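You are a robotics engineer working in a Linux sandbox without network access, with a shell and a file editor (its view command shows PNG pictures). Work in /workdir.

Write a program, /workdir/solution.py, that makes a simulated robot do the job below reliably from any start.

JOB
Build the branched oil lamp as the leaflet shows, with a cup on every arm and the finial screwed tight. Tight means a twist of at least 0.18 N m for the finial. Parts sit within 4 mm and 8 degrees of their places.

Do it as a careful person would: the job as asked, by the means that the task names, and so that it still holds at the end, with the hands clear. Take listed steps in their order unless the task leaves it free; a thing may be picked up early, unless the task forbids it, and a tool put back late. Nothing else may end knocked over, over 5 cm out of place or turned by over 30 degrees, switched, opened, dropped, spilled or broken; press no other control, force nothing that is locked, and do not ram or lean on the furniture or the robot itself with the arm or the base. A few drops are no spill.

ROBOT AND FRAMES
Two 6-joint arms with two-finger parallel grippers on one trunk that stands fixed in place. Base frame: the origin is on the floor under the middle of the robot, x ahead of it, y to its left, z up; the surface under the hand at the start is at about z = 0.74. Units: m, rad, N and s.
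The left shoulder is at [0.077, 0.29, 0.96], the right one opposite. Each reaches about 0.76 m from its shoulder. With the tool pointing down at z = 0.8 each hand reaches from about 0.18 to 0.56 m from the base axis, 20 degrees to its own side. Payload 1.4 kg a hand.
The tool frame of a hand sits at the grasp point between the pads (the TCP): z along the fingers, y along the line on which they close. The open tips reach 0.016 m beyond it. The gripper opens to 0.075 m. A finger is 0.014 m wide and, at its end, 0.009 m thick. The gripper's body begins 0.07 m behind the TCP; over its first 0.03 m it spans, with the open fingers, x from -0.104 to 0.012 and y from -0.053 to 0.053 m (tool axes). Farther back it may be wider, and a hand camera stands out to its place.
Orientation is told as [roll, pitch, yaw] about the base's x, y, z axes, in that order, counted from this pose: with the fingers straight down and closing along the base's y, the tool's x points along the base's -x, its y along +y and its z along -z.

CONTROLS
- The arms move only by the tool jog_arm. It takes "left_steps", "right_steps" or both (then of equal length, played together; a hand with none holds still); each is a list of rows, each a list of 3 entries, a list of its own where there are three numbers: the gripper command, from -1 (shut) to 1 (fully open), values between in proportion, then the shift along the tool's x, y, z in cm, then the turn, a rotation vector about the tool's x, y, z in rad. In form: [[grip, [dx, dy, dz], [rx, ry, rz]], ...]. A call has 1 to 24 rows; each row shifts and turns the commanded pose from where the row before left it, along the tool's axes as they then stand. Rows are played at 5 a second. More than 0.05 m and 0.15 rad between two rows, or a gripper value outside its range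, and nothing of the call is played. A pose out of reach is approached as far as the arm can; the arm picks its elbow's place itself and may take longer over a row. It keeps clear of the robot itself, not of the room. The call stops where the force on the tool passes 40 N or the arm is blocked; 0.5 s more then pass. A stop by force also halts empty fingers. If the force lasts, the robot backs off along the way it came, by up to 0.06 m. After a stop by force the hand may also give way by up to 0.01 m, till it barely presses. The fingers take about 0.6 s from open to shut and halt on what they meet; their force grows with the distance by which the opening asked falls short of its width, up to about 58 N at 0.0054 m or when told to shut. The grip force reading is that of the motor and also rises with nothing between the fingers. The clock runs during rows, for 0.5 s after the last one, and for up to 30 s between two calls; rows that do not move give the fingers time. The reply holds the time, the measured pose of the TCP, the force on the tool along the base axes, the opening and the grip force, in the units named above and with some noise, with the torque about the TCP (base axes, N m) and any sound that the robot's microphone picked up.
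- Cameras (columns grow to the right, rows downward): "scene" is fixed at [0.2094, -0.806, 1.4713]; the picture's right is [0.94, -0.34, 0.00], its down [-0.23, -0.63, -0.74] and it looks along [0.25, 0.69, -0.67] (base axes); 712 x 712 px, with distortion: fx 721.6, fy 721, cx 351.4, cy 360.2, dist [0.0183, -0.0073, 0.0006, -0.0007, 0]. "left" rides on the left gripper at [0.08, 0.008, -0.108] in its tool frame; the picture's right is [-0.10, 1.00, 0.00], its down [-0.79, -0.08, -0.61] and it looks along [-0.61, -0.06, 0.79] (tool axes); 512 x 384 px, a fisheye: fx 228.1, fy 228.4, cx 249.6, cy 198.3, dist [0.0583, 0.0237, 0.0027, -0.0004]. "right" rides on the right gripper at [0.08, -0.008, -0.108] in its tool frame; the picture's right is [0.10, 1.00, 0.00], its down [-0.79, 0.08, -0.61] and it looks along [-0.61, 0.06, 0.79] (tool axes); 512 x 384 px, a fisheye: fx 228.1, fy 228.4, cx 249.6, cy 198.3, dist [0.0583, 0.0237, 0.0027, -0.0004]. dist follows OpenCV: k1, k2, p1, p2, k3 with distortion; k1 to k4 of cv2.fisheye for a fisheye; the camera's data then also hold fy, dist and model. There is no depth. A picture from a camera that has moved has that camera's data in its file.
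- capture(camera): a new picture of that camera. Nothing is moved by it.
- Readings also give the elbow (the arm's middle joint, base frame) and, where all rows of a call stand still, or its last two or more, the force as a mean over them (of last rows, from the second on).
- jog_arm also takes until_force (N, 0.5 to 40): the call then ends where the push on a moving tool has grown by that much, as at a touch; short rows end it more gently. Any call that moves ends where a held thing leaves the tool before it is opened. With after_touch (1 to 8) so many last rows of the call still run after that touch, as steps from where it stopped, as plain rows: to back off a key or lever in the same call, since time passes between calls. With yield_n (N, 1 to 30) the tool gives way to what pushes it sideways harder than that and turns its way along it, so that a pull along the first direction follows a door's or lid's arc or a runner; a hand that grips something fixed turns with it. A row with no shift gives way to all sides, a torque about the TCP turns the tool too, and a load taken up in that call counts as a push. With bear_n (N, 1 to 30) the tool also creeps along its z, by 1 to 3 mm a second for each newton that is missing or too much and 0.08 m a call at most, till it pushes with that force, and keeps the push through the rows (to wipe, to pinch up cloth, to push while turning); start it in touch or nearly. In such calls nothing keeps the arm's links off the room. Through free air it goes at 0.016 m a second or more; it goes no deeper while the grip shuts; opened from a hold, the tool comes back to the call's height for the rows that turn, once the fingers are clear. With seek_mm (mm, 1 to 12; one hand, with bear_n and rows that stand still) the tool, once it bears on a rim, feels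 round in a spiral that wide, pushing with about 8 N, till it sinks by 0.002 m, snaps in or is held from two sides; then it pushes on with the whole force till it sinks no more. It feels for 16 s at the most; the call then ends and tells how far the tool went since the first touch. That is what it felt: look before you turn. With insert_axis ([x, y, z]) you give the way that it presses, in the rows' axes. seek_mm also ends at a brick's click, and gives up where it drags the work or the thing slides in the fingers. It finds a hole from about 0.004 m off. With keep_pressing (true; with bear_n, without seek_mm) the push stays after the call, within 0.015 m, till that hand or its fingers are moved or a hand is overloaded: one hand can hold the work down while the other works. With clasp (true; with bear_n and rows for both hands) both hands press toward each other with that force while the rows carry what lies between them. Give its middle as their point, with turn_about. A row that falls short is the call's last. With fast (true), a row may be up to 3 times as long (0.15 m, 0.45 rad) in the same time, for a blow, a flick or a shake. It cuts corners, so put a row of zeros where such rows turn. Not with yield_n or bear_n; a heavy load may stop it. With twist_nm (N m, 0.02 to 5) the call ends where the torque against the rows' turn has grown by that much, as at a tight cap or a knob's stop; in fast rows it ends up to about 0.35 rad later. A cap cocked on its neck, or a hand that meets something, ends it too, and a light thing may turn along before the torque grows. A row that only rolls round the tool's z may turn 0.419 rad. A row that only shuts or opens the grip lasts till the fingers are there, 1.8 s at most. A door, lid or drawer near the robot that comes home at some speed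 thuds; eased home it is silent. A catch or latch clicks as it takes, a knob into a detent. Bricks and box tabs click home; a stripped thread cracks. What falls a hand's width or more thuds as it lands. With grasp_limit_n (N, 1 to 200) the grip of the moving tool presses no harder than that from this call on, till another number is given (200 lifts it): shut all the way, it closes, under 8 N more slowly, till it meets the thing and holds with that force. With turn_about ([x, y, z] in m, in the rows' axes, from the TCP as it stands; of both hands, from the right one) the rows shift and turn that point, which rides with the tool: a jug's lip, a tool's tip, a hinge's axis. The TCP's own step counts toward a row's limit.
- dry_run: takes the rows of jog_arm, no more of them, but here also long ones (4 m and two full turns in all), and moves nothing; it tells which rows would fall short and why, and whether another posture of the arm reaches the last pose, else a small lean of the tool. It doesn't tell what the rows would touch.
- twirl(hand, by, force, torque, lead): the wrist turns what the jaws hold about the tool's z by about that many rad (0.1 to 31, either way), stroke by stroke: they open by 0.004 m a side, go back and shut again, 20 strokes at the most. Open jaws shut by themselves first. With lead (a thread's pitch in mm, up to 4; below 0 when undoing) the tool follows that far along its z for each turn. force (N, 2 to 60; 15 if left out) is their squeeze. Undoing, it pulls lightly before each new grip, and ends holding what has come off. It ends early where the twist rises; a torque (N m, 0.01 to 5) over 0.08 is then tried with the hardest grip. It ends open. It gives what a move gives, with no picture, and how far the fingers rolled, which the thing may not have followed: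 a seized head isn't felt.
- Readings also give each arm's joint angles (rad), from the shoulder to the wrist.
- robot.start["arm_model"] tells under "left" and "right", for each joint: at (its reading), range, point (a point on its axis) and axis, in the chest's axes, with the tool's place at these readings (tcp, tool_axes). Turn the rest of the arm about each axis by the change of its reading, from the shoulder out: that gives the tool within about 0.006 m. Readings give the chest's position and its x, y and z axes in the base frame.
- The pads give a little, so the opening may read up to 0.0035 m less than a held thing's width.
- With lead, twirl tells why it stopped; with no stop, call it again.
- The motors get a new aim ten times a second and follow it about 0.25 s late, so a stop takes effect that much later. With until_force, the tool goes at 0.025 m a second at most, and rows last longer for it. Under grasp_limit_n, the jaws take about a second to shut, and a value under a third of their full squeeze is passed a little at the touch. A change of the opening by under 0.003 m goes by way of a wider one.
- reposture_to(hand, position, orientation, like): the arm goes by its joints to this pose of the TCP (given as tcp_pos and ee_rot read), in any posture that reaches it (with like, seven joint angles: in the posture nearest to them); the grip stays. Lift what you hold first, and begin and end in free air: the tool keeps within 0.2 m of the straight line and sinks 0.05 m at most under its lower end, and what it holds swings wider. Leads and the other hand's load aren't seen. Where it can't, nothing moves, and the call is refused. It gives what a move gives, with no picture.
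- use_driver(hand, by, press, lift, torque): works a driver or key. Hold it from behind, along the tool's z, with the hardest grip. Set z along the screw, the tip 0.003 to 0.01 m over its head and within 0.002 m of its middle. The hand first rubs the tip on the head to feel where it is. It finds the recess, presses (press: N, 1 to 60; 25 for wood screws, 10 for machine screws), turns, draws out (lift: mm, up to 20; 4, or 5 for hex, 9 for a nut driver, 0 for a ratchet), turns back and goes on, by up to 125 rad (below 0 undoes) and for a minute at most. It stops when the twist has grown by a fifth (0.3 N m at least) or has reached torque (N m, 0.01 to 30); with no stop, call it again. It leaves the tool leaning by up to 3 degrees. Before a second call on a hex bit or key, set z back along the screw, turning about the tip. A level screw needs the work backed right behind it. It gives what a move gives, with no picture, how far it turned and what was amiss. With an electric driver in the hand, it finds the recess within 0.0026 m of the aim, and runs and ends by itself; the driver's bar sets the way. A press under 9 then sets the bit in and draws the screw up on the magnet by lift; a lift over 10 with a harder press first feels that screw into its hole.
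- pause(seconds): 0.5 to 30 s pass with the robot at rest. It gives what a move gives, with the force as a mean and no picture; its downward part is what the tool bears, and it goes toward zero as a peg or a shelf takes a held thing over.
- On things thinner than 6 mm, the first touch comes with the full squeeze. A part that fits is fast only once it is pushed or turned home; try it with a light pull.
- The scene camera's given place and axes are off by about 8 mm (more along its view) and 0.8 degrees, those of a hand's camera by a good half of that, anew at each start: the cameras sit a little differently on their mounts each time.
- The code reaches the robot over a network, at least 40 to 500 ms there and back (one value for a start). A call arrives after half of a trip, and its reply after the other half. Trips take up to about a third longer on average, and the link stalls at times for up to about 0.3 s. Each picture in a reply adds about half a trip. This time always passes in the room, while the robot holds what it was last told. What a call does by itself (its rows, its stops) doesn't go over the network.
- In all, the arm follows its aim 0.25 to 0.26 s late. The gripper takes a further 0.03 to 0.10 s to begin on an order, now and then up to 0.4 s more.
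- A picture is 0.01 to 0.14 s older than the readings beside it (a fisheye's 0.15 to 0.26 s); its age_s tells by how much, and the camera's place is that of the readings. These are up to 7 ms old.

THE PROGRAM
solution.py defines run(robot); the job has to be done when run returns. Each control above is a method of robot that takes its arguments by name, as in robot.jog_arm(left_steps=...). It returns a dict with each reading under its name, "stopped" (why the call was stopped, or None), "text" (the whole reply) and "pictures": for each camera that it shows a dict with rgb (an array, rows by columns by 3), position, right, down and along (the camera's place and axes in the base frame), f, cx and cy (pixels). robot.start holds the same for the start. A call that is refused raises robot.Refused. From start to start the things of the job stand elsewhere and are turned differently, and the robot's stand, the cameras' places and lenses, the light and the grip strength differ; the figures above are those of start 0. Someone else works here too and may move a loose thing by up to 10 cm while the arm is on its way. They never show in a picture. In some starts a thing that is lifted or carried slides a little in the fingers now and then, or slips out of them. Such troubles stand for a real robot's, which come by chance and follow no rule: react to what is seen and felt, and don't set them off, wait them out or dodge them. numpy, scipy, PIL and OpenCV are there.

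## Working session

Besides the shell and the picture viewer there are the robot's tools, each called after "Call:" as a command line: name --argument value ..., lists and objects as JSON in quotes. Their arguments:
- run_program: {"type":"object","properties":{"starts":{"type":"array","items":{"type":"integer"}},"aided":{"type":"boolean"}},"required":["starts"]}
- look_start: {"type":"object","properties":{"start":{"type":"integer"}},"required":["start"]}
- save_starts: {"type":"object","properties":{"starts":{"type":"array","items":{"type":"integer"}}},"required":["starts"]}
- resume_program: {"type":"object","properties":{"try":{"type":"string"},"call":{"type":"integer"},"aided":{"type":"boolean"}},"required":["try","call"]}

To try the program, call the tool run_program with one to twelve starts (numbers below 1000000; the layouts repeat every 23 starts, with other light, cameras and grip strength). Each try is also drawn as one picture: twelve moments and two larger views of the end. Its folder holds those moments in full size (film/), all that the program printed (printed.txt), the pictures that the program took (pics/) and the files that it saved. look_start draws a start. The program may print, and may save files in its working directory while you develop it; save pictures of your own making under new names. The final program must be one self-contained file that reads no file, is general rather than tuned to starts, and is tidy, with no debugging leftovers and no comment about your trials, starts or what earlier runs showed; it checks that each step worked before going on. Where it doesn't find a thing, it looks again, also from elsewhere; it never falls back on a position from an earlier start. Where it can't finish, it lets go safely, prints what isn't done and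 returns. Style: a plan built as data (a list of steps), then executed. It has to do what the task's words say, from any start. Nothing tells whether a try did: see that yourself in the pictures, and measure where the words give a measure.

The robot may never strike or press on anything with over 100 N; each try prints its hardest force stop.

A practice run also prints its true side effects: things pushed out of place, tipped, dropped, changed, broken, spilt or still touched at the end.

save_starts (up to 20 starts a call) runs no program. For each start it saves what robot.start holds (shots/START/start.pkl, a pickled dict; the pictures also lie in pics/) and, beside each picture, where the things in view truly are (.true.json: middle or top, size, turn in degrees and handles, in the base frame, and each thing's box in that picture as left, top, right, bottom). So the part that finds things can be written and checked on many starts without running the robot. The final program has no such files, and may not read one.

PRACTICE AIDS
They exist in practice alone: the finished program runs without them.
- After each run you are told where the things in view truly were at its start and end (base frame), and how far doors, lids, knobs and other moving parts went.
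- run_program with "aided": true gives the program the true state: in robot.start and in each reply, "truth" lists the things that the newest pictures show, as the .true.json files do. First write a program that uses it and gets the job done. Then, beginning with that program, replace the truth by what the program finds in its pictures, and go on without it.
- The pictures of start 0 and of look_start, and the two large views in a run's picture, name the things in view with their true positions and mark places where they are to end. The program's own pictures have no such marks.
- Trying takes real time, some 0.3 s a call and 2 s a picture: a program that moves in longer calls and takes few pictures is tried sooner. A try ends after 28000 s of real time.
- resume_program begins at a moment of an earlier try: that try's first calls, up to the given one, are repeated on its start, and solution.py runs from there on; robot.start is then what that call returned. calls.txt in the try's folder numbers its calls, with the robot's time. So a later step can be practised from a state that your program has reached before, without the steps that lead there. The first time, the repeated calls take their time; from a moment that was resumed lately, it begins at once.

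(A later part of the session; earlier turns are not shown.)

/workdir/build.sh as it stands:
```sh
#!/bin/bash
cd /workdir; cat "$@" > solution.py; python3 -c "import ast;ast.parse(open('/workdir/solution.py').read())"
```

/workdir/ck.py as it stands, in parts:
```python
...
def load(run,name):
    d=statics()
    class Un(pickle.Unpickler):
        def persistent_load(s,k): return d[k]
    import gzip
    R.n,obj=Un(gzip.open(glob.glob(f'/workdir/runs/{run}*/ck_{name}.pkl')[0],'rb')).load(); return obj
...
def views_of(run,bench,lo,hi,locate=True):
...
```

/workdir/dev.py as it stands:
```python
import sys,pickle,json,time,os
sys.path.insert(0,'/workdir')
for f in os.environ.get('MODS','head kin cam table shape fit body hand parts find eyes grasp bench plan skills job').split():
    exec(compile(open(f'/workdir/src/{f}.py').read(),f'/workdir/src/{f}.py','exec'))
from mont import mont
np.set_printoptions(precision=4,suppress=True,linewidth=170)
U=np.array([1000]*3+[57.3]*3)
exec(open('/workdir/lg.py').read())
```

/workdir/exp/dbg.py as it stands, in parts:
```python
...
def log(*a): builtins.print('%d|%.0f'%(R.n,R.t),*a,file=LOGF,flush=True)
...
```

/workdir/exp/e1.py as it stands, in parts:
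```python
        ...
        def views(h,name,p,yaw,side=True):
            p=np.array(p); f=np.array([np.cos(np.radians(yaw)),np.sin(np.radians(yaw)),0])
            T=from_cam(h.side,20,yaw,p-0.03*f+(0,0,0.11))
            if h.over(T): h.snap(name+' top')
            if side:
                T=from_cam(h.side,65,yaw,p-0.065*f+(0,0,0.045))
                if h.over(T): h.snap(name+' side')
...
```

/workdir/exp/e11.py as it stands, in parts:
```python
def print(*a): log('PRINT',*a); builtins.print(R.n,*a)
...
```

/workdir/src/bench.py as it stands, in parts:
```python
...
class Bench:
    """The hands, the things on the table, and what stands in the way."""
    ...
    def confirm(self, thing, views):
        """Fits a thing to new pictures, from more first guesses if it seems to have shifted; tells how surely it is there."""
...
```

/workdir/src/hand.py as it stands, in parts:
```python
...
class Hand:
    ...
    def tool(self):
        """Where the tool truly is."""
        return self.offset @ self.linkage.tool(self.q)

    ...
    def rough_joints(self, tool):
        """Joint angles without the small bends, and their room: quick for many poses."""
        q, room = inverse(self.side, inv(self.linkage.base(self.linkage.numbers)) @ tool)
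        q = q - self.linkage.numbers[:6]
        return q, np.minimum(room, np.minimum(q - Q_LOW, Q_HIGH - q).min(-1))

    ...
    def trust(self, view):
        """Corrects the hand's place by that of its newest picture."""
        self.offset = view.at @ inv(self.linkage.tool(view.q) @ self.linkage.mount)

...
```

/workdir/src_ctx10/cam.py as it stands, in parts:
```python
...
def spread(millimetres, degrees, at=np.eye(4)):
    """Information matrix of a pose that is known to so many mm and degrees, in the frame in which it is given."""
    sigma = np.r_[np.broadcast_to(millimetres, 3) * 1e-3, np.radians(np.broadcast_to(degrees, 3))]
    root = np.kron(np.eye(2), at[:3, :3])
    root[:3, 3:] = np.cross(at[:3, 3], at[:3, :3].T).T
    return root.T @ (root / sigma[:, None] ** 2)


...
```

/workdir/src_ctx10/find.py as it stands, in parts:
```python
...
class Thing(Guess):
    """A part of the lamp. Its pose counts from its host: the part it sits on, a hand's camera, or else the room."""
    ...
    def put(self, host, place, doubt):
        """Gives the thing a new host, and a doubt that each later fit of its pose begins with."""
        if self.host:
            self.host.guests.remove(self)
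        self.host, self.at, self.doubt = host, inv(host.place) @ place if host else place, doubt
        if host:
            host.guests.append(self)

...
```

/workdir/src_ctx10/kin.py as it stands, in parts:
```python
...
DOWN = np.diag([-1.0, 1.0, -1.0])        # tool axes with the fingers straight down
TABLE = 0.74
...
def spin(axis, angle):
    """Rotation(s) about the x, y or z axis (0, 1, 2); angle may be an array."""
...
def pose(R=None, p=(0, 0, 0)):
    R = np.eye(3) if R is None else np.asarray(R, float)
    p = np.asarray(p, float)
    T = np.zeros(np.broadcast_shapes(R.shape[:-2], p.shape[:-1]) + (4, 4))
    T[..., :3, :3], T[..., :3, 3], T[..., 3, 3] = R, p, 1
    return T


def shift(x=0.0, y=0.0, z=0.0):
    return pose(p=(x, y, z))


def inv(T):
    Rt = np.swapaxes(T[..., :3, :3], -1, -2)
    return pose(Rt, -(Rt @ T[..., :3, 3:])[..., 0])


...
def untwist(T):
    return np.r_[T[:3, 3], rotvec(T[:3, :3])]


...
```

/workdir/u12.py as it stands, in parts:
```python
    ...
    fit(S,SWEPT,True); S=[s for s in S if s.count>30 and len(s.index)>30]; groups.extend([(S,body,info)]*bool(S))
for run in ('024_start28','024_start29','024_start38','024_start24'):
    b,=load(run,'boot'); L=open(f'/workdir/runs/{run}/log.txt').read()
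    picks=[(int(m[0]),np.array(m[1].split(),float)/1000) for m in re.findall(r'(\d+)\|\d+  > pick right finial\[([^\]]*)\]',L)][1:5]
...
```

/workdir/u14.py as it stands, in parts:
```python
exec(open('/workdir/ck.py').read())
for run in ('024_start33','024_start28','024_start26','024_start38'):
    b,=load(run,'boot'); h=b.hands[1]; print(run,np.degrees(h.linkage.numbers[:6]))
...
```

```bash
cd /workdir; cat > u15.py <<'E'
exec(open('/workdir/ck.py').read())
import re
Bench.refit=_refit
for run in ('024_start28','024_start29','024_start38','024_start24','024_start26','024_start27'):
    b,=load(run,'boot'); L=open(f'/workdir/runs/{run}/log.txt').read(); h=b.hands[1]; b.things=[]
    V=pickle.load(open(f'/workdir/runs/{run}/views.pkl','rb'))
    for n,d in [(int(m[0]),float(m[1])/1000) for m in re.findall(r'(\d+)\|\d+  > pick right finial.* d ([\d.]+)',L)][:3]:
        m=[e['n'] for e in V if e['n']>n and e['load']=='finial'][0]; v=views_of(run,b,m,m)[0]; h.view=v; h.q=v.q; h.trust(v); h.width=0.026
        t=Thing('finial',np.eye(4)); place=h.tool@shift(z=d+0.007)@pose(DOWN); t.put(h,place,spread((2,0.7,2),(1,4,1),inv(h.tool)@place)); g=h.grasp; b.things=[t]
        s=b.confirm(t,[v]); print(run,m,'%.2f'%s,untwist(inv(g)@h.grasp)*U); t.put(None,place,t.doubt)
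b,=load('024_start33','boot'); h=b.hands[1]
for xy in ((0.36,-0.11),(0.39,-0.11)):
  for lean in (0,10,15,20,25,30):
    g=pose(DOWN@spin(1,-np.radians(lean)),(0,0,0.007))@shift(z=-0.012)
    out=[]
    for z in (0.2116,0.227):
        T=pose(spin(2,np.radians(np.arange(-75,151,15))),(*xy,TABLE+z))@g; q,room=h.rough_joints(T); out.append(np.degrees(room).round().astype(int))
    print(xy,lean,g[:3,2].round(2),g[:3,0].round(2),*out)
E
python3 u15.py
```

```text
024_start28 398 1.14 [ 0.7   0.21  0.7  -0.01  2.   -0.01]
024_start28 416 1.19 [ 2.59  0.08  1.17 -0.16  1.52  0.  ]
024_start28 436 1.16 [ 2.35  0.19  1.47 -0.4   1.94  0.01]
024_start29 436 1.12 [-0.15  0.04 -1.49  0.22  1.93 -0.03]
024_start38 388 1.19 [ 0.74  0.14  1.16 -0.53  1.48 -0.  ]
024_start38 408 1.16 [ 0.11  0.15  0.83 -0.15  1.89 -0.02]
024_start38 427 1.19 [-0.27  0.21  2.02 -0.37  1.67 -0.01]
024_start24 486 1.18 [0.68 0.59 0.44 0.12 1.89 0.01]
024_start24 506 1.22 [0.15 0.62 0.73 0.33 2.4  0.  ]
024_start24 526 1.16 [0.74 0.63 2.46 0.05 2.15 0.  ]
024_start26 323 1.14 [ 0.21  0.28 -1.04 -0.11 -0.22 -0.  ]
024_start27 463 1.03 [ 0.65 -0.3   1.    0.23  0.77 -0.01]
(0.36, -0.11) 0 [ 0.  0. -1.] [-1.  0.  0.] [9 8 7 6 5 4 4 4 4 4 5 6 7 8 9 6] [5 5 4 3 1 1 0 0 0 0 1 2 3 4 5 6]
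(0.36, -0.11) 10 [ 0.17  0.   -0.98] [-0.98  0.   -0.17] [ 5  7 10 12 14 16 17 17 17 16 15 13 10  8  5  1] [ 1  4  6  9 11 12 13 14 14 13 11  9  7  4  2 -1]
(0.36, -0.11) 15 [ 0.26  0.   -0.97] [-0.97  0.   -0.26] [ 2  6 11 15 19 22 23 24 24 22 20 16 12  7  3 -2] [-2  3  7 11 15 18 20 21 20 19 16 12  8  4 -1 -5]
(0.36, -0.11) 20 [ 0.34  0.   -0.94] [-0.94  0.   -0.34] [-1  5 12 18 23 27 30 31 30 28 24 19 13  7  0 -5] [-5  2  8 14 19 24 26 27 27 24 21 16 10  3 -3 -9]
(0.36, -0.11) 25 [ 0.42  0.   -0.91] [-0.91  0.   -0.42] [ -4   4  12  20  27  33  36  38  37  34  29  22  14   6  -2 -10] [ -8   0   9  17  24  29  33  34  33  30  25  19  11   2  -6 -13]
(0.36, -0.11) 30 [ 0.5   0.   -0.87] [-0.87  0.   -0.5 ] [ -8   2  12  23  31  38  43  44  43  40  34  25  15   5  -5 -14] [-11  -2   9  19  28  35  39  41  40  36  30  22  12   1  -9 -18]
(0.39, -0.11) 0 [ 0.  0. -1.] [-1.  0.  0.] [ 7  6  4  3  1  0  0 -1  0  0  1  3  4  6  7  3] [ 3  2  0 -1 -3 -4 -5 -5 -5 -4 -3 -1  0  2  3  3]
(0.39, -0.11) 10 [ 0.17  0.   -0.98] [-0.98  0.   -0.17] [ 2  5  8 10 12 14 15 15 15 14 12 10  8  5  2 -1] [-1  1  4  6  8 10 11 11 11 10  8  6  4  1 -1 -4]
(0.39, -0.11) 15 [ 0.26  0.   -0.97] [-0.97  0.   -0.26] [ 0  5  9 14 17 20 22 22 22 20 17 13  9  4  0 -5] [-4  1  6 10 14 16 18 19 18 16 13 10  5  1 -4 -8]
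(0.39, -0.11) 20 [ 0.34  0.   -0.94] [-0.94  0.   -0.34] [-3  4 11 17 22 26 29 30 29 26 22 17 10  3 -3 -9] [ -7   0   7  13  19  23  25  26  25  23  18  13   6   0  -7 -13]
(0.39, -0.11) 25 [ 0.42  0.   -0.91] [-0.91  0.   -0.42] [ -6   3  12  20  27  32  36  37  36  32  27  20  11   2  -7 -14] [-10  -1   8  16  24  29  32  33  32  29  23  16   7  -2 -10 -18]
(0.39, -0.11) 30 [ 0.5   0.   -0.87] [-0.87  0.   -0.5 ] [-10   1  12  23  32  39  43  44  43  38  32  23  12   1 -10 -20] [-13  -2   9  19  28  35  39  41  39  35  28  19   8  -3 -14 -24]
```

```bash
cd /workdir; ls; wc -l src/*.py; cat mk.sh; cat edit.py
```

```text
build.sh
ck.py
crops.py
dev.py
dim.py
ds
edit.py
exp
held.py
lg.py
lg.sh
mk.sh
mkbench.py
mkds.py
mock.py
mockall.sh
mont.py
ov.py
ovs.py
pics
replay.py
runs
s10.py
s11.py
s12.py
s13.py
s14.py
s15.py
s7.py
s8.py
s9.py
sdbg.py
shots
solution.py
src
src_ctx10
src_ctx4
src_ctx7
src_ctx8
start0
study1.py
study2.py
study3.py
study4.py
study5.py
study6.py
t1.py
t10.py
t11.py
t12.py
t13.py
t14.py
t15.py
t16.py
t17.py
t18.py
t19.py
t2.py
t20.py
t21.py
t22.py
t23.py
t24.py
t3.py
t4.py
t5.py
t6.py
t7.py
t8.py
t9.py
tdet.py
u1.py
u10.py
u11.py
u12.py
u13.py
u14.py
u15.py
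u2.py
u3.py
u4.py
u5.py
u6.py
u7.py
u8.py
u9.py
v
why.py
   206 src/bench.py
    79 src/body.py
   166 src/cam.py
    95 src/eyes.py
   332 src/find.py
   144 src/fit.py
   103 src/grasp.py
   227 src/hand.py
    12 src/head.py
   157 src/job.py
   146 src/kin.py
    59 src/parts.py
   360 src/plan.py
   166 src/shape.py
   330 src/skills.py
   219 src/table.py
  2801 total
#!/bin/bash
cd /workdir; f=""; for m in ${MODS:-head kin cam table shape fit body hand parts find eyes grasp bench plan skills job}; do f="$f src/$m.py"; done; ./build.sh $f "$@"
def sub(path,old,new,count=1):
    s=open(path).read(); assert old in s,(path,old[:60]); open(path,'w').write(s.replace(old,new,count))
def block(path,start,end,new):
    s=open(path).read(); i=s.index(start); j=s.index(end,i+1) if end else len(s); open(path,'w').write(s[:i]+new+s[j:])
```

```bash
cd /workdir; cat src/skills.py
```

```text
# ---------------------------------------------------------------- taking and putting

FIRM, LIGHT = 30, 12                # grip forces
LIFT = 13                           # how much of the lamp's weight a hand takes, within its payload
SEATED = spread((0.6, 0.6, 1.5), (2, 2, 4))


@contextmanager
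def retreating(retreat):
    """Gets a hand out of a tight place before a trouble is passed on."""
    try:
        yield
    except Trouble:
        retreat()
        raise


def in_hand(hand, thing, place):
    """Makes a thing the hand's own. Between the pads it may slide and swing; it rolls only in a loose hold."""
    degrees = (1, 4, 1) if hand.hold.firm else (8, 6, 8) if thing.kind in HUBS else (2, 5, 2)
    thing.put(hand, place, spread((2, 0.7, 2), degrees, inv(hand.tool) @ place))


def reach_for(bench, hand, thing, grasp):
    """Brings the open fingers round a thing, by what the hand's camera shows."""
    hand.grip(grasp.opening)
    bench.go(hand, drawn_back(thing.place @ grasp.start, STANDOFF))
    with retreating(lambda: hand.glide(drawn_back(thing.place @ grasp.start, STANDOFF))):
        for back in (0.02, 0.0):
            views = [bench.eyes.look(hand)] + [hand.other.view] * bool(thing.host)
            gone = [] if thing.host else bench.gone(views[0])
            if thing not in gone and not bench.confirm(thing, views) and bench.brass_at(thing, views)[0] < 0.45:
                gone.append(thing)
            for lost in gone * (not thing.host):
                bench.lose(lost)
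            if gone:
                raise Trouble(f'the {gone[0].kind} is not where it was')
            if thing is bench.lamp:
                bench.refit(thing.family[:2], views, True)
            hand.settle(drawn_back(thing.place @ grasp.start, back), 0.002 if back else 0.0012)


def take_hold(hand, thing, grasp, force=FIRM):
    place = thing.place @ grasp.start @ inv(grasp.tools)
    place = moved(place, -apply(inv(hand.tool) @ place, grasp.pinch)[1] * hand.tool[:3, 1])
    hand.grip(0.0, grasp_limit_n=force)
    log('  width %.1f of %.1f' % (hand.width * 1e3, grasp.width * 1e3))
    if not -0.005 < hand.width - grasp.width < 0.003:
        hand.grip(grasp.opening)
        hand.glide(drawn_back(hand.tool, STANDOFF))
        raise Trouble(f'the fingers did not close on the {thing.kind} as they should')
    hand.hold = grasp
    in_hand(hand, thing, place)


def see_hold(bench, hand, others=()):
    """Finds how a part sits in the fingers; tells whether the pictures show it there."""
    thing = hand.load
    if hand.width < 0.003:
        raise Slip(thing)
    hand.sure = bench.confirm(thing, [bench.eyes.look(hand), *others])
    return hand.sure


def check_hold(bench, hand, others=()):
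    if not see_hold(bench, hand, others):
        raise Trouble(f'the {hand.load.kind} does not sit in the fingers as it should')


def pick(bench, hand, thing, grasp):
    reach_for(bench, hand, thing, grasp)
    take_hold(hand, thing, grasp)
    hand.glide(moved(hand.tool, 0.04 * EZ))
    check_hold(bench, hand)


def let_go(hand, place, host=None):
    """Eases a part's weight on to the table or its host, opens the fingers and draws them back."""
    hand.contact = hand.weight * EZ
    with suppress(Slip):
        hand.glide(hand.tool)
        hand.grip(hand.hold.width + SLACK)
    hand.contact, hand.bias, hand.opening = np.zeros(3), np.zeros(6), hand.hold.width + SLACK
    if host:
        hand.load.put(host, place, SEATED)
    else:
        hand.load.lay(place)
    hand.glide(drawn_back(hand.tool, 0.045))


def put_down(bench, hand, place, lean):
    """Sets a part down on the table, and finds where it has come to rest."""
    thing = hand.load
    bench.go(hand, moved(place, 0.03 * EZ) @ hand.grasp)
    if see_hold(bench, hand):
        hand.settle(moved(place, 0.006 * EZ) @ hand.grasp, 0.002)
    hand.glide(moved(place, -0.002 * EZ) @ hand.grasp, 0.004)
    if lean:
        touch = thing.shape.skin[(thing.shape.skin @ place[2, :3]).argmin()]
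        place = place @ shift(*touch) @ pose(spin(0, np.sign(place[2, 1]) * lean)) @ shift(*-touch)
        place[2, 3] = TABLE - (thing.shape.skin @ place[2, :3]).min()
    let_go(hand, place)
    if not hand.sure or not bench.confirm(thing, [bench.eyes.look(hand)]):
        bench.lose(thing)
        bench.find_missing()


def drag(hand, start, end):
    """Slides the held lamp from one place on the table to another, with most of its weight in the hand."""
    way = (end - start)[:3, 3]
    hand.contact = (hand.weight - LIFT) * (EZ - 0.5 * way / max(np.linalg.norm(way), 0.01))
    hand.follow([between(start, end, s) @ hand.grasp for s in np.linspace(0, 1, 3 + pieces(np.linalg.norm(way), 0.01))])
    log('  slid', untwist(inv(end @ hand.grasp) @ hand.tool) * U, hand.force, hand.width)


def feel_yaw(hand, place, grasp):
    """Turns the place of the lamp as its square rod is turned, by the rod's widths from three bearings."""
    bearings, widths, yaws = [], [], np.radians(np.arange(-45, 45, 0.5))
    for turn in (-0.25, 0.25, 0.0):
        hand.grip(0.02)
        hand.glide(place @ pose(spin(2, turn)) @ grasp, shake=True)
        hand.grip(0.0, grasp_limit_n=LIGHT)
        x, y = (inv(place) @ hand.tool)[:2, 1]
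        bearings, widths = bearings + [np.arctan2(y, x)], widths + [hand.width]
    off = yaws[:, None] - bearings
    misses = widths - 0.008 * (np.abs(np.cos(off)) + np.abs(np.sin(off)))
    best = (misses.var(1) + 0.3 * misses.mean(1) ** 2).argmin()
    log('  felt', np.array(bearings), np.array(widths) * 1e3, np.degrees(yaws[best]), misses[best] * 1e3)
    return place @ pose(spin(2, yaws[best]))


def slide(bench, hand, grasp, goal):
    """Slides the lamp over the table by its rod. It turns only while it slides, so a long turn takes some swaying."""
    def standing():
        place = foot.place
        return pose(swing(place[:3, 2], EZ) @ place[:3, :3], np.r_[apply(place, grasp.pinch)[:2], TABLE])

    foot = bench.lamp
    reach_for(bench, hand, foot, grasp)
    take_hold(hand, foot, grasp, 200)
    start = standing()
    distance, turn = gap(start, goal)
    sways = [(-1) ** k * SWAY for k in range(int(np.ceil((turn / 5 - distance) / 0.04)))]
    corners = np.array([start[:3, 3]] + [goal[:3, 3] + sway for sway in sways + [0]])
    along = np.r_[0, np.cumsum(np.linalg.norm(np.diff(corners, axis=0), axis=1) + 0.001)]
    for corner, share in zip(corners[1:], along[1:] / along[-1]):
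        drag(hand, standing(), pose(between(start, goal, share)[:3, :3], corner))
    for _ in range(2):
        if gap(standing(), goal)[0] > 0.01:
            drag(hand, standing(), goal)
    place, hand.contact = standing(), hand.weight * EZ
    hand.glide(hand.tool)
    let_go(hand, feel_yaw(hand, place, inv(place) @ hand.tool) if hand.width > 0.0083 else place)
    bench.yaw_known = True
    bench.align_lamp()


def hand_over(bench, giver, take, place):
    taker, thing = giver.other, giver.load
    bench.go(giver, place @ giver.grasp)
    check_hold(bench, giver)
    reach_for(bench, taker, thing, take)
    take_hold(taker, thing, take)
    giver.grip(giver.hold.width + SLACK)
    giver.glide(drawn_back(giver.tool, 0.05))
    check_hold(bench, taker, [bench.eyes.look(giver)])
    bench.park(giver)


# ---------------------------------------------------------------- mounting

PITCH, TIGHT = 1.25, 0.3            # the finial's thread (mm) and the twist that it gets (N m)
GAP = 0.003                         # how far above its host a part is lined up
TAPS = 0.0007 * np.sqrt(np.arange(18))[:, None] * spin(2, 2.4 * np.arange(18))[:, :, 0]       # where to try, round the aim


def watch_seat(bench, way, view):
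    """A low picture of a seat by the free hand, across the line of sight of another picture, and out of the way."""
    other = unit((view.at[:3, 3] - way.mouth) * (1, 1, 0))
    return bench.watch(way.hand.other, way.mouth, lambda toward: -2.5 * (toward @ other) ** 2 - 4 * (toward[:, 2] - 0.3) ** 2,
                       0.12, 0.035, Obstacles((way.path(), 0.004)))


def line_up(bench, way, watchers):
    """Brings a held part just over its seat, by pictures that show both; gives the hands that now watch the seat."""
    hand, host, thing = way.hand, way.hosts, way.hand.load
    views = [bench.eyes.glance(each) for each in [hand] + watchers]
    views += watch_seat(bench, way, views[-1])
    things = [thing, host] + [host.host] * (host.kind in HUBS)
    for doubtful in (thing, host, None):
        seen = bench.refit(things, views, True, way.mouth)
        if min(borne_out(seen[thing]), borne_out(seen[host])) > 0.45:
            break
        if doubtful and borne_out(seen[doubtful]) <= 0.45:
            bench.confirm(doubtful, views)
    log('  off', untwist(inv(host.place @ way.seats) @ thing.place) * U - [0, 0, lead(way.kind) * 1000, 0, 0, 0])
    if borne_out(seen[thing]) < 0.35:
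        hand.sure = False
        raise Trouble(f'the {thing.kind} does not sit in the fingers as it should')
    if borne_out(seen[host]) < 0.25:
        bench.lose(bench.lamp)
        raise Trouble(f'the {host.kind} is not where it was')
    hand.settle(way.aim(lead(way.kind) + GAP), 0.001)
    return [hand.other] * (len(views) > 1)


def tap(way, aside, depth=0.006):
    """Sets a part down on its host, a little beside its aim; tells how far it got below the host's top."""
    top = lead(way.kind)
    way.hand.follow([moved(way.aim(top + height), aside) for height in np.r_[GAP, GAP, -np.arange(0, depth + 0.001, 0.003)]])
    log('  tap', aside[:2] * 1e3, (way.hand.tool - way.aim(top))[:3, 3] * 1e3)
    return top - way.height


def enter(way):
    """Taps a part on its host, here and there about its aim, till it goes in; tells whether it did."""
    return any(tap(way, aside) > 0.003 for aside in TAPS)


def find_thread(way):
    """Taps the finial on the rod till it drops on to the thread. That is only a little way, so the rod's top is felt first."""
    finial, beside = way.hand.load, 0.006 * way.hand.tool[:3, 1]
    for _ in range(2):
        finial.at = finial.at @ shift(z=min(tap(way, side * beside, 0.009) for side in (-1, 1)))
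    return any(tap(way, aside, 0.009) > 0.0012 for aside in TAPS)


def sink(way, height):
    """Lowers a part to a height over its seat, stretch by stretch, wiggling it where it sticks; tells whether it got there."""
    for _ in range(12):
        goal = max(height, way.height - 0.02)
        way.hand.glide(way.aim(goal), 0.005, shake=goal == height)
        if way.height > goal + 0.007:
            turns = [pose(spin(2, yaw)) for yaw in (0.1, 0.2, 0.1, 0, -0.1, -0.2, -0.1, 0)]
            way.hand.follow([way.aim(goal + 0.005, turn) for turn in turns], True)
            log('  wiggled', (way.height - goal) * 1e3)
        if goal == height or way.height > goal + 0.012:
            break
    return way.height < height + 0.007


def lift_off(way, height):
    """Lifts a part off its seat, stretch by stretch; tells whether it came."""
    for _ in range(12):
        way.hand.glide(way.aim(min(way.height + 0.025, height)), 0.006)
        if way.height > height - 0.004:
            return True
    return False


def plug(bench, way, watchers):
    """Pushes an arm's peg down its socket, or a cup down its pin; tells whether the pictures show it there."""
    sink(way, -0.003)
    bench.refit([way.hand.load, way.hosts], [bench.eyes.glance(each) for each in [way.hand] + watchers], True, way.mouth)
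    log('  plugged', untwist(inv(way.hosts.place @ way.seats) @ way.hand.load.place) * U)
    return way.height < 0.003


def thread(bench, way, watchers):
    """Lowers a part down the rod; tells whether it went."""
    hand, thing = way.hand, way.hand.load
    if way.pivot:
        if not sink(way, way.turning):
            return False
        place, grasp = thing.place, hand.hold.as_held(hand)
        hand.grip(0.0, grasp_limit_n=LIGHT)
        hand.follow([place @ grasp.pivoted(s * way.pivot).tools for s in np.linspace(0, 1, 12)])
        hand.grip(0.0, grasp_limit_n=FIRM)
        in_hand(hand, thing, place)
        bench.confirm(thing, [bench.eyes.glance(hand)])
    return sink(way, way.drop - 0.001) or bool(way.pivot)


def screw(bench, way, watchers):
    """Sets the finial on the thread and turns it till it is tight."""
    hand = way.hand
    for _ in range(4):
        hand.call('twirl', hand=hand.side, by=31, force=20, torque=TIGHT, lead=PITCH)
        hand.command = hand.reading
        log('  twirl', hand.reply['stopped'], said(hand.reply), hand.tool[:3, 3] - way.aim(0)[:3, 3])
        if hand.reply['stopped']:
            return True
    return True


def sits(bench, thing, views):
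    """Whether the pictures show a part on its seat. It can't lie deeper than that: there the host's place is at fault."""
    if not views or bench.confirm(thing, views) < 0.6:
        return False
    off = inv(thing.seat) @ thing.at
    log('  sits', untwist(off) * U)
    return np.linalg.norm(off[:2, 3]) < 0.0035 and -0.006 < off[2, 3] < 0.003 and off[2, 2] > np.cos(np.radians(7))


def check_seat(bench, thing, views):
    """Makes sure that a part is on its seat, with a closer look if these pictures leave a doubt."""
    if not sits(bench, thing, views):
        thing.at = thing.seat
        if not sits(bench, thing, bench.look_round(thing.middle, (-0.8, 0.0, 0.8), 0.5, 0.12, 0.04)):
            host = thing.host
            bench.lose(thing)
            raise Trouble(f'the {thing.kind} does not sit on the {host.kind}')


def insert(bench, way):
    """Gets a held part from over its seat on to it, in several tries; gives the hands that watch."""
    finish, watchers = screw if way.kind == 'finial' else thread if way.kind in HEIGHTS else plug, line_up(bench, way, [])
    for _ in range(4):
        watchers = line_up(bench, way, watchers)
        if enter(way) and finish(bench, way, watchers):
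            return watchers
        if not lift_off(way, lead(way.kind) + GAP):
            return watchers
    raise Trouble(f'the {way.kind} does not go on the {way.hosts.kind}')


def seat(bench, way):
    """Mounts the part that a hand holds, lets it go, and checks that it sits right."""
    hand, host, thing, above = way.hand, way.hosts, way.hand.load, lead(way.kind) + hover(way.kind)
    bench.go(hand, way.aim(above))
    check_hold(bench, hand)
    watchers = []
    with retreating(lambda: lift_off(way, above)), suppress(Slip):
        watchers = insert(bench, way)
    log('  end', untwist(inv(host.place @ way.seats) @ thing.place) * U)
    thing.seat = way.seats
    let_go(hand, host.place @ thing.seat, host)
    check_seat(bench, thing, [bench.eyes.glance(each) for each in [hand] + watchers])
```

```bash
cd /workdir; cat src/hand.py src/grasp.py src/parts.py
```

```text
# ---------------------------------------------------------------- moving a hand

class Trouble(Exception):
    """A step did not work out."""


class Slip(Trouble):
    """A part has slipped out of the fingers."""

    def __init__(self, thing):
        super().__init__(f'the {thing.kind} slipped out of the fingers')
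        self.thing = thing


class Hand:
    """One arm with its gripper and camera: its readings, its command, and its ways of moving."""
    OPEN = 0.075
    LEVER = np.array([0.4, 0.45, 0.35, 0.28, 0.2, 0.12])      # how far the hand moves for a turn of each joint
    FRICTION = np.radians([0.14, 0.45, -0.35, 0.32, 0.14, -0.17])     # how far each joint may stick off its aim
    STIFFNESS = np.array([80, 80, 80, 10, 10, 10])                    # N m per rad
    SHAKE = np.r_[np.linspace(2, 0.4, 14) * (-1) ** np.arange(14), 0]     # a dying shake brings the joints to their aims

    def __init__(self, robot, side):
        self.robot, self.side, self.linkage = robot, side, Linkage(side)
        self.offset, self.opening, self.guests, self.hold, self.other = np.eye(4), self.OPEN, [], None, None
        self.lens, self.view, self.rng = Lens(robot.start['pictures'][side]), None, np.random.default_rng(0)
        self.sure, self.reply, self.contact, self.bias = True, robot.start, np.zeros(3), np.zeros(6)
        self.note(robot.start)
        self.command = self.reading

    def note(self, reply):
        turn = Rotation.from_euler('xyz', reply[self.side + '_ee_rot']).as_matrix()
        self.reading = pose(turn @ DOWN, reply[self.side + '_tcp_pos'])
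        self.q, self.width = inverse(self.side, self.reading)[0], reply[self.side + '_width']
        self.force = np.array(reply.get(self.side + '_mean force', reply[self.side + '_contact_force']), float)

    def call(self, control, **arguments):
        self.reply = getattr(self.robot, control)(**arguments)
        self.note(self.reply)
        self.other.note(self.reply)

    @property
    def tool(self):
        """Where the tool truly is."""
        return self.offset @ self.linkage.tool(self.q)

    def joints(self, tool):
        return self.linkage.joints(inv(self.offset) @ tool)

    def rough_joints(self, tool):
        """Joint angles without the small bends, and their room: quick for many poses."""
        q, room = inverse(self.side, inv(self.linkage.base(self.linkage.numbers)) @ tool)
        q = q - self.linkage.numbers[:6]
        return q, np.minimum(room, np.minimum(q - Q_LOW, Q_HIGH - q).min(-1))

    def solids(self, q=None, width=None, seen=False):
        """The solids of the gripper, and then those of the limbs."""
        frames = [self.offset @ f for f in self.linkage.frames(self.q if q is None else q)]
        return (gripper(self.side, frames[5], self.width if width is None else width, seen)
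                + [(shape, frames[k]) for k, shape in LIMBS])

    @property
    def place(self):
        """Where the camera truly is."""
        return self.tool @ self.linkage.mount

    @property
    def chain(self):
        return [(self.view, False)]

    def trust(self, view):
        """Corrects the hand's place by that of its newest picture."""
        self.offset = view.at @ inv(self.linkage.tool(view.q) @ self.linkage.mount)

    @property
    def load(self):
        return self.guests[0] if self.guests else None

    @property
    def weight(self):
        return sum(WEIGHTS[thing.kind] for load in self.guests for thing in load.family)

    @property
    def grasp(self):
        """The tool's pose on what it holds."""
        return inv(self.linkage.mount @ self.load.at)

    def bulk(self, q=None, width=None):
        """The solids of the arm and of what it holds."""
        solids, back = self.solids(q, width), inv(self.tool)
        return solids + [(thing.shape, solids[0][1] @ back @ thing.place) for load in self.guests for thing in load.family]

    def room(self, obstacles, q, enough=Obstacles.AMPLE, least=-0.004):
        return np.minimum(obstacles.room(self.bulk(q), enough, least), self.off_trunk(q, self.width, enough, least))

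    def off_trunk(self, q, width, enough, least):
        """How much nearer to the trunk the robot would let the gripper come."""
        return KEEP_OUT.room(gripper(self.side, forward(self.side, q), width), enough, least)

    def play(self, aims, rest=0, **options):
        """Plays commanded poses as rows; tells why they were cut short, if they were."""
        aims = list(aims) + [aims[-1] if len(aims) else self.command] * rest
        grip = float(np.clip(2 * self.opening / self.OPEN - 1, -1, 1))
        for first in range(0, len(aims), 24):
            batch = [self.command] + aims[first:first + 24]
            moves = [untwist(inv(a) @ b) for a, b in zip(batch, batch[1:])]
            rows = [[grip, (100 * m[:3]).tolist(), m[3:].tolist()] for m in moves]
            self.call('jog_arm', **{self.side + '_steps': rows}, **options)
            stop = self.reply['stopped'] or ('out of reach' in self.reply['text'] and 'out of reach')
            self.command = self.reading if stop else batch[-1]
            if stop and self.load and 'left the tool' in stop:
                raise Slip(self.load)
            if stop:
                return stop
        return None

    def braced(self, q):
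        """What to ask of the soft joints, so that they come to these angles under the load and the contact that is meant."""
        rates = (forward(self.side, q + 1e-6 * np.eye(6)) - forward(self.side, q))[:, :3, 3] / 1e-6
        q = q + self.bias - rates @ (self.contact - self.weight * EZ) / self.STIFFNESS
        return np.clip(q, Q_LOW + (0.01, 0.01, 0.35, 0.01, 0.01, 0.01), Q_HIGH - 0.01)

    def aims(self, corners):
        """Commanded poses along straight lines between joint angles, in steps that a row allows."""
        aims, last, corners = [], self.command, [self.braced(q) for q in corners]
        for a, b in zip([inverse(self.side, self.command)[0]] + list(corners), corners):
            n = 1
            while True:
                leg = forward(self.side, a + np.linspace(0, 1, n + 1)[1:, None] * (b - a))
                worst = max(max(d / 0.04, t / 0.14) for d, t in map(gap, [last] + list(leg), leg))
                if worst <= 1:
                    break
                n = max(n + 1, int(n * worst))
            aims, last = aims + list(leg), leg[-1]
        return aims

    def route(self, goal, obstacles, margin=0.012):
        """Joint angles, one after the other, that lead freely to the goal; None if there are none."""
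        rng, ends = self.rng, np.array([self.q, goal])
        tools, slack = forward(self.side, ends), np.minimum(self.room(obstacles, ends) - 0.002, margin)
        away = [moved(T, d) for T in tools for d in (0.05 * EZ, 0.12 * EZ, 0.2 * EZ, -0.07 * T[:3, 2])]
        lifted, reach = inverse(self.side, np.array(away))
        drawn = ends[rng.integers(0, 2, 90)] + rng.normal(0, 0.3, (90, 6)) * (1, 0.6, 0.6, 1, 1, 1) - (0, 0.2, 0.2, 0, 0, 0)
        nodes = np.clip(np.vstack([lifted[reach > -0.4], drawn]), Q_LOW + 0.15, Q_HIGH - 0.15)
        nodes[:, 2] = np.maximum(nodes[:, 2], 0.6)
        nodes = np.vstack([ends, nodes])
        cost = np.linalg.norm((nodes[:, None] - nodes) * self.LEVER, axis=-1) + 0.03
        checked = set()
        for attempt in range(150):
            if attempt == 1:
                cramped = 2 + np.nonzero(self.room(obstacles, nodes[2:], margin) < margin)[0]
                cost[cramped], cost[:, cramped] = 0, 0
            before, path = dijkstra(cost, indices=0, return_predecessors=True)[1], [1]
            while path[0] > 0:
                path.insert(0, before[path[0]])
            if path[0] < 0:
                return None
            for a, b in zip(path, path[1:]):
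                if (a, b) not in checked:
                    s = steps(cost[a, b], 0.012)
                    q = nodes[a] + s[:, None] * (nodes[b] - nodes[a])
                    need = (slack + 0.2 * np.linalg.norm((q[:, None] - ends) * self.LEVER, axis=-1) - 0.003).min(1)
                    if (self.room(obstacles, q, margin) < np.minimum(need, margin)).any():
                        cost[a, b] = cost[b, a] = 0
                        break
                    checked.add((a, b))
            else:
                return nodes[path[1:]]
        return None

    def follow(self, tools, shake=False, **options):
        """Leads the tool along true poses, making up for the joints' friction."""
        path, room = self.joints(np.array(tools))
        if room.min() < -0.25:
            return 'out of reach'
        corners, way = [], np.zeros(6)
        for last, q in zip([self.q] + list(path), path):
            way = np.clip(way + (q - last) / 0.002, -1, 1)
            corners.append(q + np.abs(self.FRICTION) * way)
        if shake:
            corners[-1:] = path[-1] + np.outer(self.SHAKE, self.FRICTION)
        return self.play(self.aims(corners), 1, **options)

    def glide(self, tool, pace=0.015, **options):
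        """Moves the tool straight to a true pose."""
        start = self.tool
        distance, angle = gap(start, tool)
        n = max(pieces(distance, pace), pieces(angle, 0.1))
        return self.follow([between(start, tool, s) for s in np.arange(1, n + 1) / n], **options)

    def settle(self, tool, within=0.0012):
        """Glides through free air to a pose, and corrects till the readings agree."""
        bias, pushed = self.bias, np.zeros(3)
        for _ in range(4):
            stop = self.glide(tool, shake=True)
            (distance, angle), short = gap(self.tool, tool), (tool - self.tool)[:3, 3]
            if stop or distance > 0.015 or short @ pushed > 0.0067 ** 2:
                self.bias = bias
                raise Trouble(f'the {self.side} hand was held up')
            gain = np.clip(distance / 0.005, 0.45, 0.85)
            self.bias, pushed = self.bias + gain * (self.joints(tool)[0] - self.q), pushed + gain * short
            if distance < within and angle < 10 * within:
                break

    def travel(self, goal, obstacles, shake=False):
        """Goes through free air to these joint angles; tells whether it got there. If stopped, it backs off."""
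        self.offset, self.bias = np.eye(4), np.zeros(6)
        for _ in range(3):
            route = self.route(goal, obstacles)
            if route is None:
                return False
            way = np.sign(goal - np.vstack([self.q, route])[-2])
            end = goal + np.outer(self.SHAKE, self.FRICTION) if shake else [goal + 0.8 * way * np.abs(self.FRICTION)]
            trail = [self.command] + self.aims([q for q in route for _ in range(2)] + list(end))
            if not self.play(trail[1:], 1):
                if shake and not self.load:
                    self.command = between(self.command, self.reading, 0.3)
                return True
            came = np.argmin([np.dot(gap(self.reading, aim), (1, 0.2)) for aim in trail])
            self.play(self.aims(inverse(self.side, np.array(trail[:max(came, 1)][:-4:-1]))[0]), 1)
        return False

    def grip(self, opening, **options):
        self.opening = min(opening, self.OPEN)
        return self.play([], 2, **options)


# ---------------------------------------------------------------- ways to hold the parts

def pinch(centre, axis, width, about=None, firm=True):
    """A line (mm) along which the fingers can close on a part, and an axis about which that line may be turned.

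    A firm pinch holds the part well enough to mount it."""
    return np.array(centre) / 1000, unit(axis), width / 1000, about, firm


def arm_pinches(reach):
    pinches, bends = [pinch((0, 0, z), EY, 11.2) for z in (9, 10, 11, 12)], np.insert(arm_bends(reach), 1, 0, 1)
    for a, b in zip(bends[:3], bends[1:]):
        for s in (0.35, 0.5, 0.65):
            pinches.append(pinch(a + s * (b - a), EY, 6.9, unit(b - a), False))
    ends = [((0, 0, -0.3), EZ, 30.8), ((0, 0, -11), EX, 7), ((reach, 0, 25), EX, 18.8), ((reach / 2 - 1, 0, 12), EX, reach + 9)]
    return pinches + [pinch(*end, firm=False) for end in ends if end[2] < 65] * 2


PINCHES = {
    'foot': [pinch((0, 0, z), axis, 8) for z in (50, 65, 80, 110, 165, 185) for axis in (EX, EY)],
    'dish': [pinch((0, 0, 16), EY, 24, EZ)],
    'short baluster': [pinch((0, 0, 15), EY, 35.8, EZ), pinch((0, 0, 15), EZ, 30, firm=False)],
    'tall baluster': [pinch((0, 0, 30), EY, 26.8, EZ), pinch((0, 0, 58), EY, 24.8, EZ), pinch((0, 0, 30), EZ, 60, firm=False)],
    'cross hub': [pinch((0, 0, 10), axis, 58.2) for axis in (EX, EY)] * 2
    + [pinch(21 * side, EZ, 18, firm=False) for side in (EX, EY, -EX, -EY)],
    'straight hub': [pinch((0, 0, 10), EY, 22.2), pinch((0, 0, 10), EX, 58.2)] * 2
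    + [pinch((x, 0, 9), EY, 22.2, firm=False) for x in (-19, 19)],
    'long arm': arm_pinches(85),
    'short arm': arm_pinches(48.6),
    'cup': [pinch((0, 0, 24), EY, 40.6, EZ)] * 3 + [pinch((0, 0, 1), EY, 19, EZ, False)],
    'bowl': [pinch((0, 0, 33), EY, 53, EZ)] * 3 + [pinch((0, 0, 2), EY, 24.6, EZ, False)],
    'finial': [pinch((0, 0, 7), EY, 27.4, EZ)] * 3 + [pinch((0, 0, 24.2), EY, 22.2, EZ, False)],
}


class Grasps:
    """A stack of tool poses on a part, in the part's axes.

    Each has the part's width there, how wide the fingers come, how far beyond the TCP they pinch, a cost, whether it is
    firm, and the pose in which the fingers come: a lying arm may be met askew, for they turn it as they close."""

    def __init__(self, tools, width, opening, depth, cost, firm, start=None):
        self.tools, self.width, self.opening, self.depth, self.cost, self.firm = tools, width, opening, depth, cost, firm
        self.start = tools if start is None else start

    def __len__(self):
        return len(self.width)

    def __getitem__(self, index):
        return Grasps(*(np.asarray(column)[index] for column in vars(self).values()))

    def repeated(self, count):
        return self[None][np.zeros(count, int)]

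    @property
    def pinch(self):
        """The point of the part between the pads."""
        return self.tools[..., :3, 3] + self.tools[..., :3, 2] * np.asarray(self.depth)[..., None]

    def pivoted(self, angle):
        """The grasps after the tool has turned about the line along which the fingers close."""
        R = self.tools[..., :3, :3] @ spin(1, angle)
        tools = pose(R, self.pinch - R[..., 2] * np.asarray(self.depth)[..., None])
        return Grasps(tools, self.width, self.opening, self.depth, self.cost, self.firm)

    @classmethod
    def drawn(cls, kind, rng, firm, place=None, count=40000):
        """Grasps at random on the firm pinches of a part, or on all; given its place, such as clear the table."""
        pinches, columns = [p for p in PINCHES[kind] if p[4] or not firm], []
        n, up = count // len(pinches), EZ if place is None else place[2, :3]
        for centre, axis, width, about, _ in pinches:
            y = np.outer(rng.choice((-1, 1), 5 * n), axis)
            if about is not None:
                y = Rotation.from_rotvec(np.outer(rng.uniform(0, 2 * np.pi, 5 * n), about)).apply(y)
            y = y[np.argsort(np.abs(y @ up) + 0.05 * rng.random(5 * n))[:n]]
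            z = unit(np.cross(y, rng.normal(size=(n, 3)) + 1.2 * np.cross(y, up)))
            if kind == 'finial' and firm:
                z = np.tile(-EZ, (n, 1))
            x, depth, spare = np.cross(y, z), rng.uniform(-0.004, 0.012, n), rng.choice((0.006, 0.01, 0.016), n)
            aside = np.clip(rng.normal(0.003 * (x @ up), 0.002), -0.004, 0.004) * (not firm)
            skew = rng.uniform(-0.75, 0.75, n) * rng.integers(0, 2, n) * ('arm' in kind and about is not None)
            opening = np.minimum(width + spare + 0.025 * np.abs(skew), Hand.OPEN)
            if place is not None:
                above = apply(place, centre)[2] - TABLE + aside * (x @ up) - 0.007 * np.abs(x @ up)
                above -= (opening / 2 + 0.009) * np.abs(y @ up) + rng.uniform(0.0007, 0.003, n)
                depth = np.maximum(depth, 0.016 - above / np.maximum(-z @ up, 1e-3))
            cost = 5000 * (depth - 0.002) ** 2 + 20000 * aside ** 2 + 0.003 / spare + 2 * np.abs(skew)
            cost += 0.6 * firm * np.arccos(np.clip(-z[:, 2], -1, 1)) ** 2
            tools = pose(np.stack([x, y, z], -1), aside[:, None] * x - depth[:, None] * z)
            start = pose(Rotation.from_rotvec(np.outer(skew, up)).as_matrix(), centre) @ tools
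            columns.append((moved(tools, centre), np.full(n, width), opening, depth, cost, np.full(n, firm), start))
        grasps = cls(*map(np.concatenate, zip(*columns)))
        return grasps[grasps.depth < 0.0135]

    def as_held(self, hand):
        """This grasp, as it has turned out in the hand."""
        return Grasps(hand.grasp, self.width, self.opening, apply(inv(hand.grasp), self.pinch)[2], 0.0, self.firm)


def drawn_back(tool, distance):
    return tool @ shift(z=-distance)


# ---------------------------------------------------------------- the parts (mm; each stands on its origin)

SOCKET = 21.0


def arm_bends(reach):
    return np.array([(0, 6.7), (0.326 * reach, 17.3), (0.62 * reach, 7), (reach - 5.5, 7), (reach - 1.6, 8.6),
                     (reach, 12.5), (reach, 21.5)])


def lamp_arm(reach):
    """An arm; its origin is where the block sits on the hub, and x points to the cup."""
    bends, shape = arm_bends(reach), box(7, 7, (-15.7, 0)) + box(11.2, 11.2, (0, 15.1))
    for a, b in zip(bends, bends[1:]):
        shape += tube(a, b, 3.45)
    seat = turned([(0, 21), (5, 21), (9.4, 22.7), (9.4, 24.5), (2.8, 24.5), (2.8, 32), (0, 32)])
    return (shape + seat.placed(shift(x=reach / 1000))).tidied()


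def hub(lobes):
    turns = [pose(spin(2, 2 * np.pi * k / lobes)) for k in range(lobes)]
    lobe = [(26.2, -11.1), (28.2, -10.3), (29.1, -8.2), (29.1, 8.2), (28.2, 10.3), (26.2, 11.1), (11.1, 11.1)]
    corners = np.vstack([lobe[:7 if lobes == 4 else 6] @ T[:2, :2].T for T in turns])
    body = sum((box(58, 22, (0, 18)).placed(T) for T in turns[:lobes // 2]), Shape()).tidied()
    holes = sum((square_hole(SOCKET, 7.7, 18).placed(T) for T in turns), square_hole(0, 8.9, 18))
    return Shape(body.solids, body.skin, prism_edges(corners, 0, 17.7)) + holes


def rod(side=8.0, taper=195.6, neck=201.8, top=217.6):
    square = np.array([(-1, -1), (1, -1), (1, 1), (-1, 1)]) / 2
    cone = np.vstack([np.c_[square * side, [taper] * 4], np.c_[square * 5.8, [neck] * 4]]) / 1000
    thread = turned([(0, neck), (3.7, neck), (3.7, top - 1.2), (2.7, top), (0, top)])
    return (box(side, side, (23, taper)) + convex(cone) + thread).tidied()


SHAPES = {
    'foot': turned([(0, 0), (73, 0), (73, 7.5), (45, 15), (14, 24), (0, 24)], 0.006),
    'rod': rod(),
    'dish': turned([(0, 0), (47, 0), (58, 6.5), (61.5, 11), (60, 11), (47, 3), (12, 3), (12, 22), (6, 22), (6, 18)], 0.005),
    'short baluster': turned([(0, 0), (12, 0), (12.4, 3.3), (16.7, 9), (17.9, 15), (17, 20), (11.9, 27), (12.3, 30),
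                              (6.1, 30), (6.1, 26)]),
    'tall baluster': turned([(0, 0), (12.4, 0), (12.4, 2.7), (9.4, 9), (9.2, 17.5), (13.2, 26), (13.4, 33.3), (9.4, 41.8),
                             (9.2, 51.3), (12.2, 56.4), (12.5, 60), (6.1, 60), (6.1, 56)]),
    'cross hub': hub(4),
    'straight hub': hub(2),
    'long arm': lamp_arm(85),
    'short arm': lamp_arm(48.6),
    'cup': turned([(0, 0), (9.5, 0), (9.2, 1.8), (7.2, 4.5), (7.6, 8.9), (15.4, 12.3), (19.4, 18.2), (20.5, 26.5),
                   (19.6, 27.8), (18, 22), (8, 13), (0, 12)]),
    'bowl': turned([(0, 0), (12.3, 0), (12.3, 2.3), (9.3, 8), (9.7, 15.7), (22.1, 23), (25.8, 28.1), (26.6, 36.8),
                    (25.4, 36.8), (20, 26), (9.5, 24), (9.5, 36.6), (6.2, 36.6), (6.2, 33)]),
    'finial': turned([(0, 0), (10.5, 0), (12.9, 2.4), (13.2, 11.8), (7.8, 16.3), (7.7, 18), (10.5, 23.5), (6.9, 32.9),
                      (1.5, 43), (0, 43)]),
}
WEIGHTS = {'foot': 18, 'rod': 1, 'dish': 3, 'short baluster': 1.6, 'tall baluster': 1.4, 'cross hub': 2.6, 'straight hub': 1.6,
           'long arm': 0.65, 'short arm': 0.5, 'cup': 0.65, 'bowl': 1.3, 'finial': 1.2}                      # N
COUNTS = {kind: {'long arm': 4, 'short arm': 2, 'cup': 6}.get(kind, 1) for kind in SHAPES if kind != 'rod'}
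```

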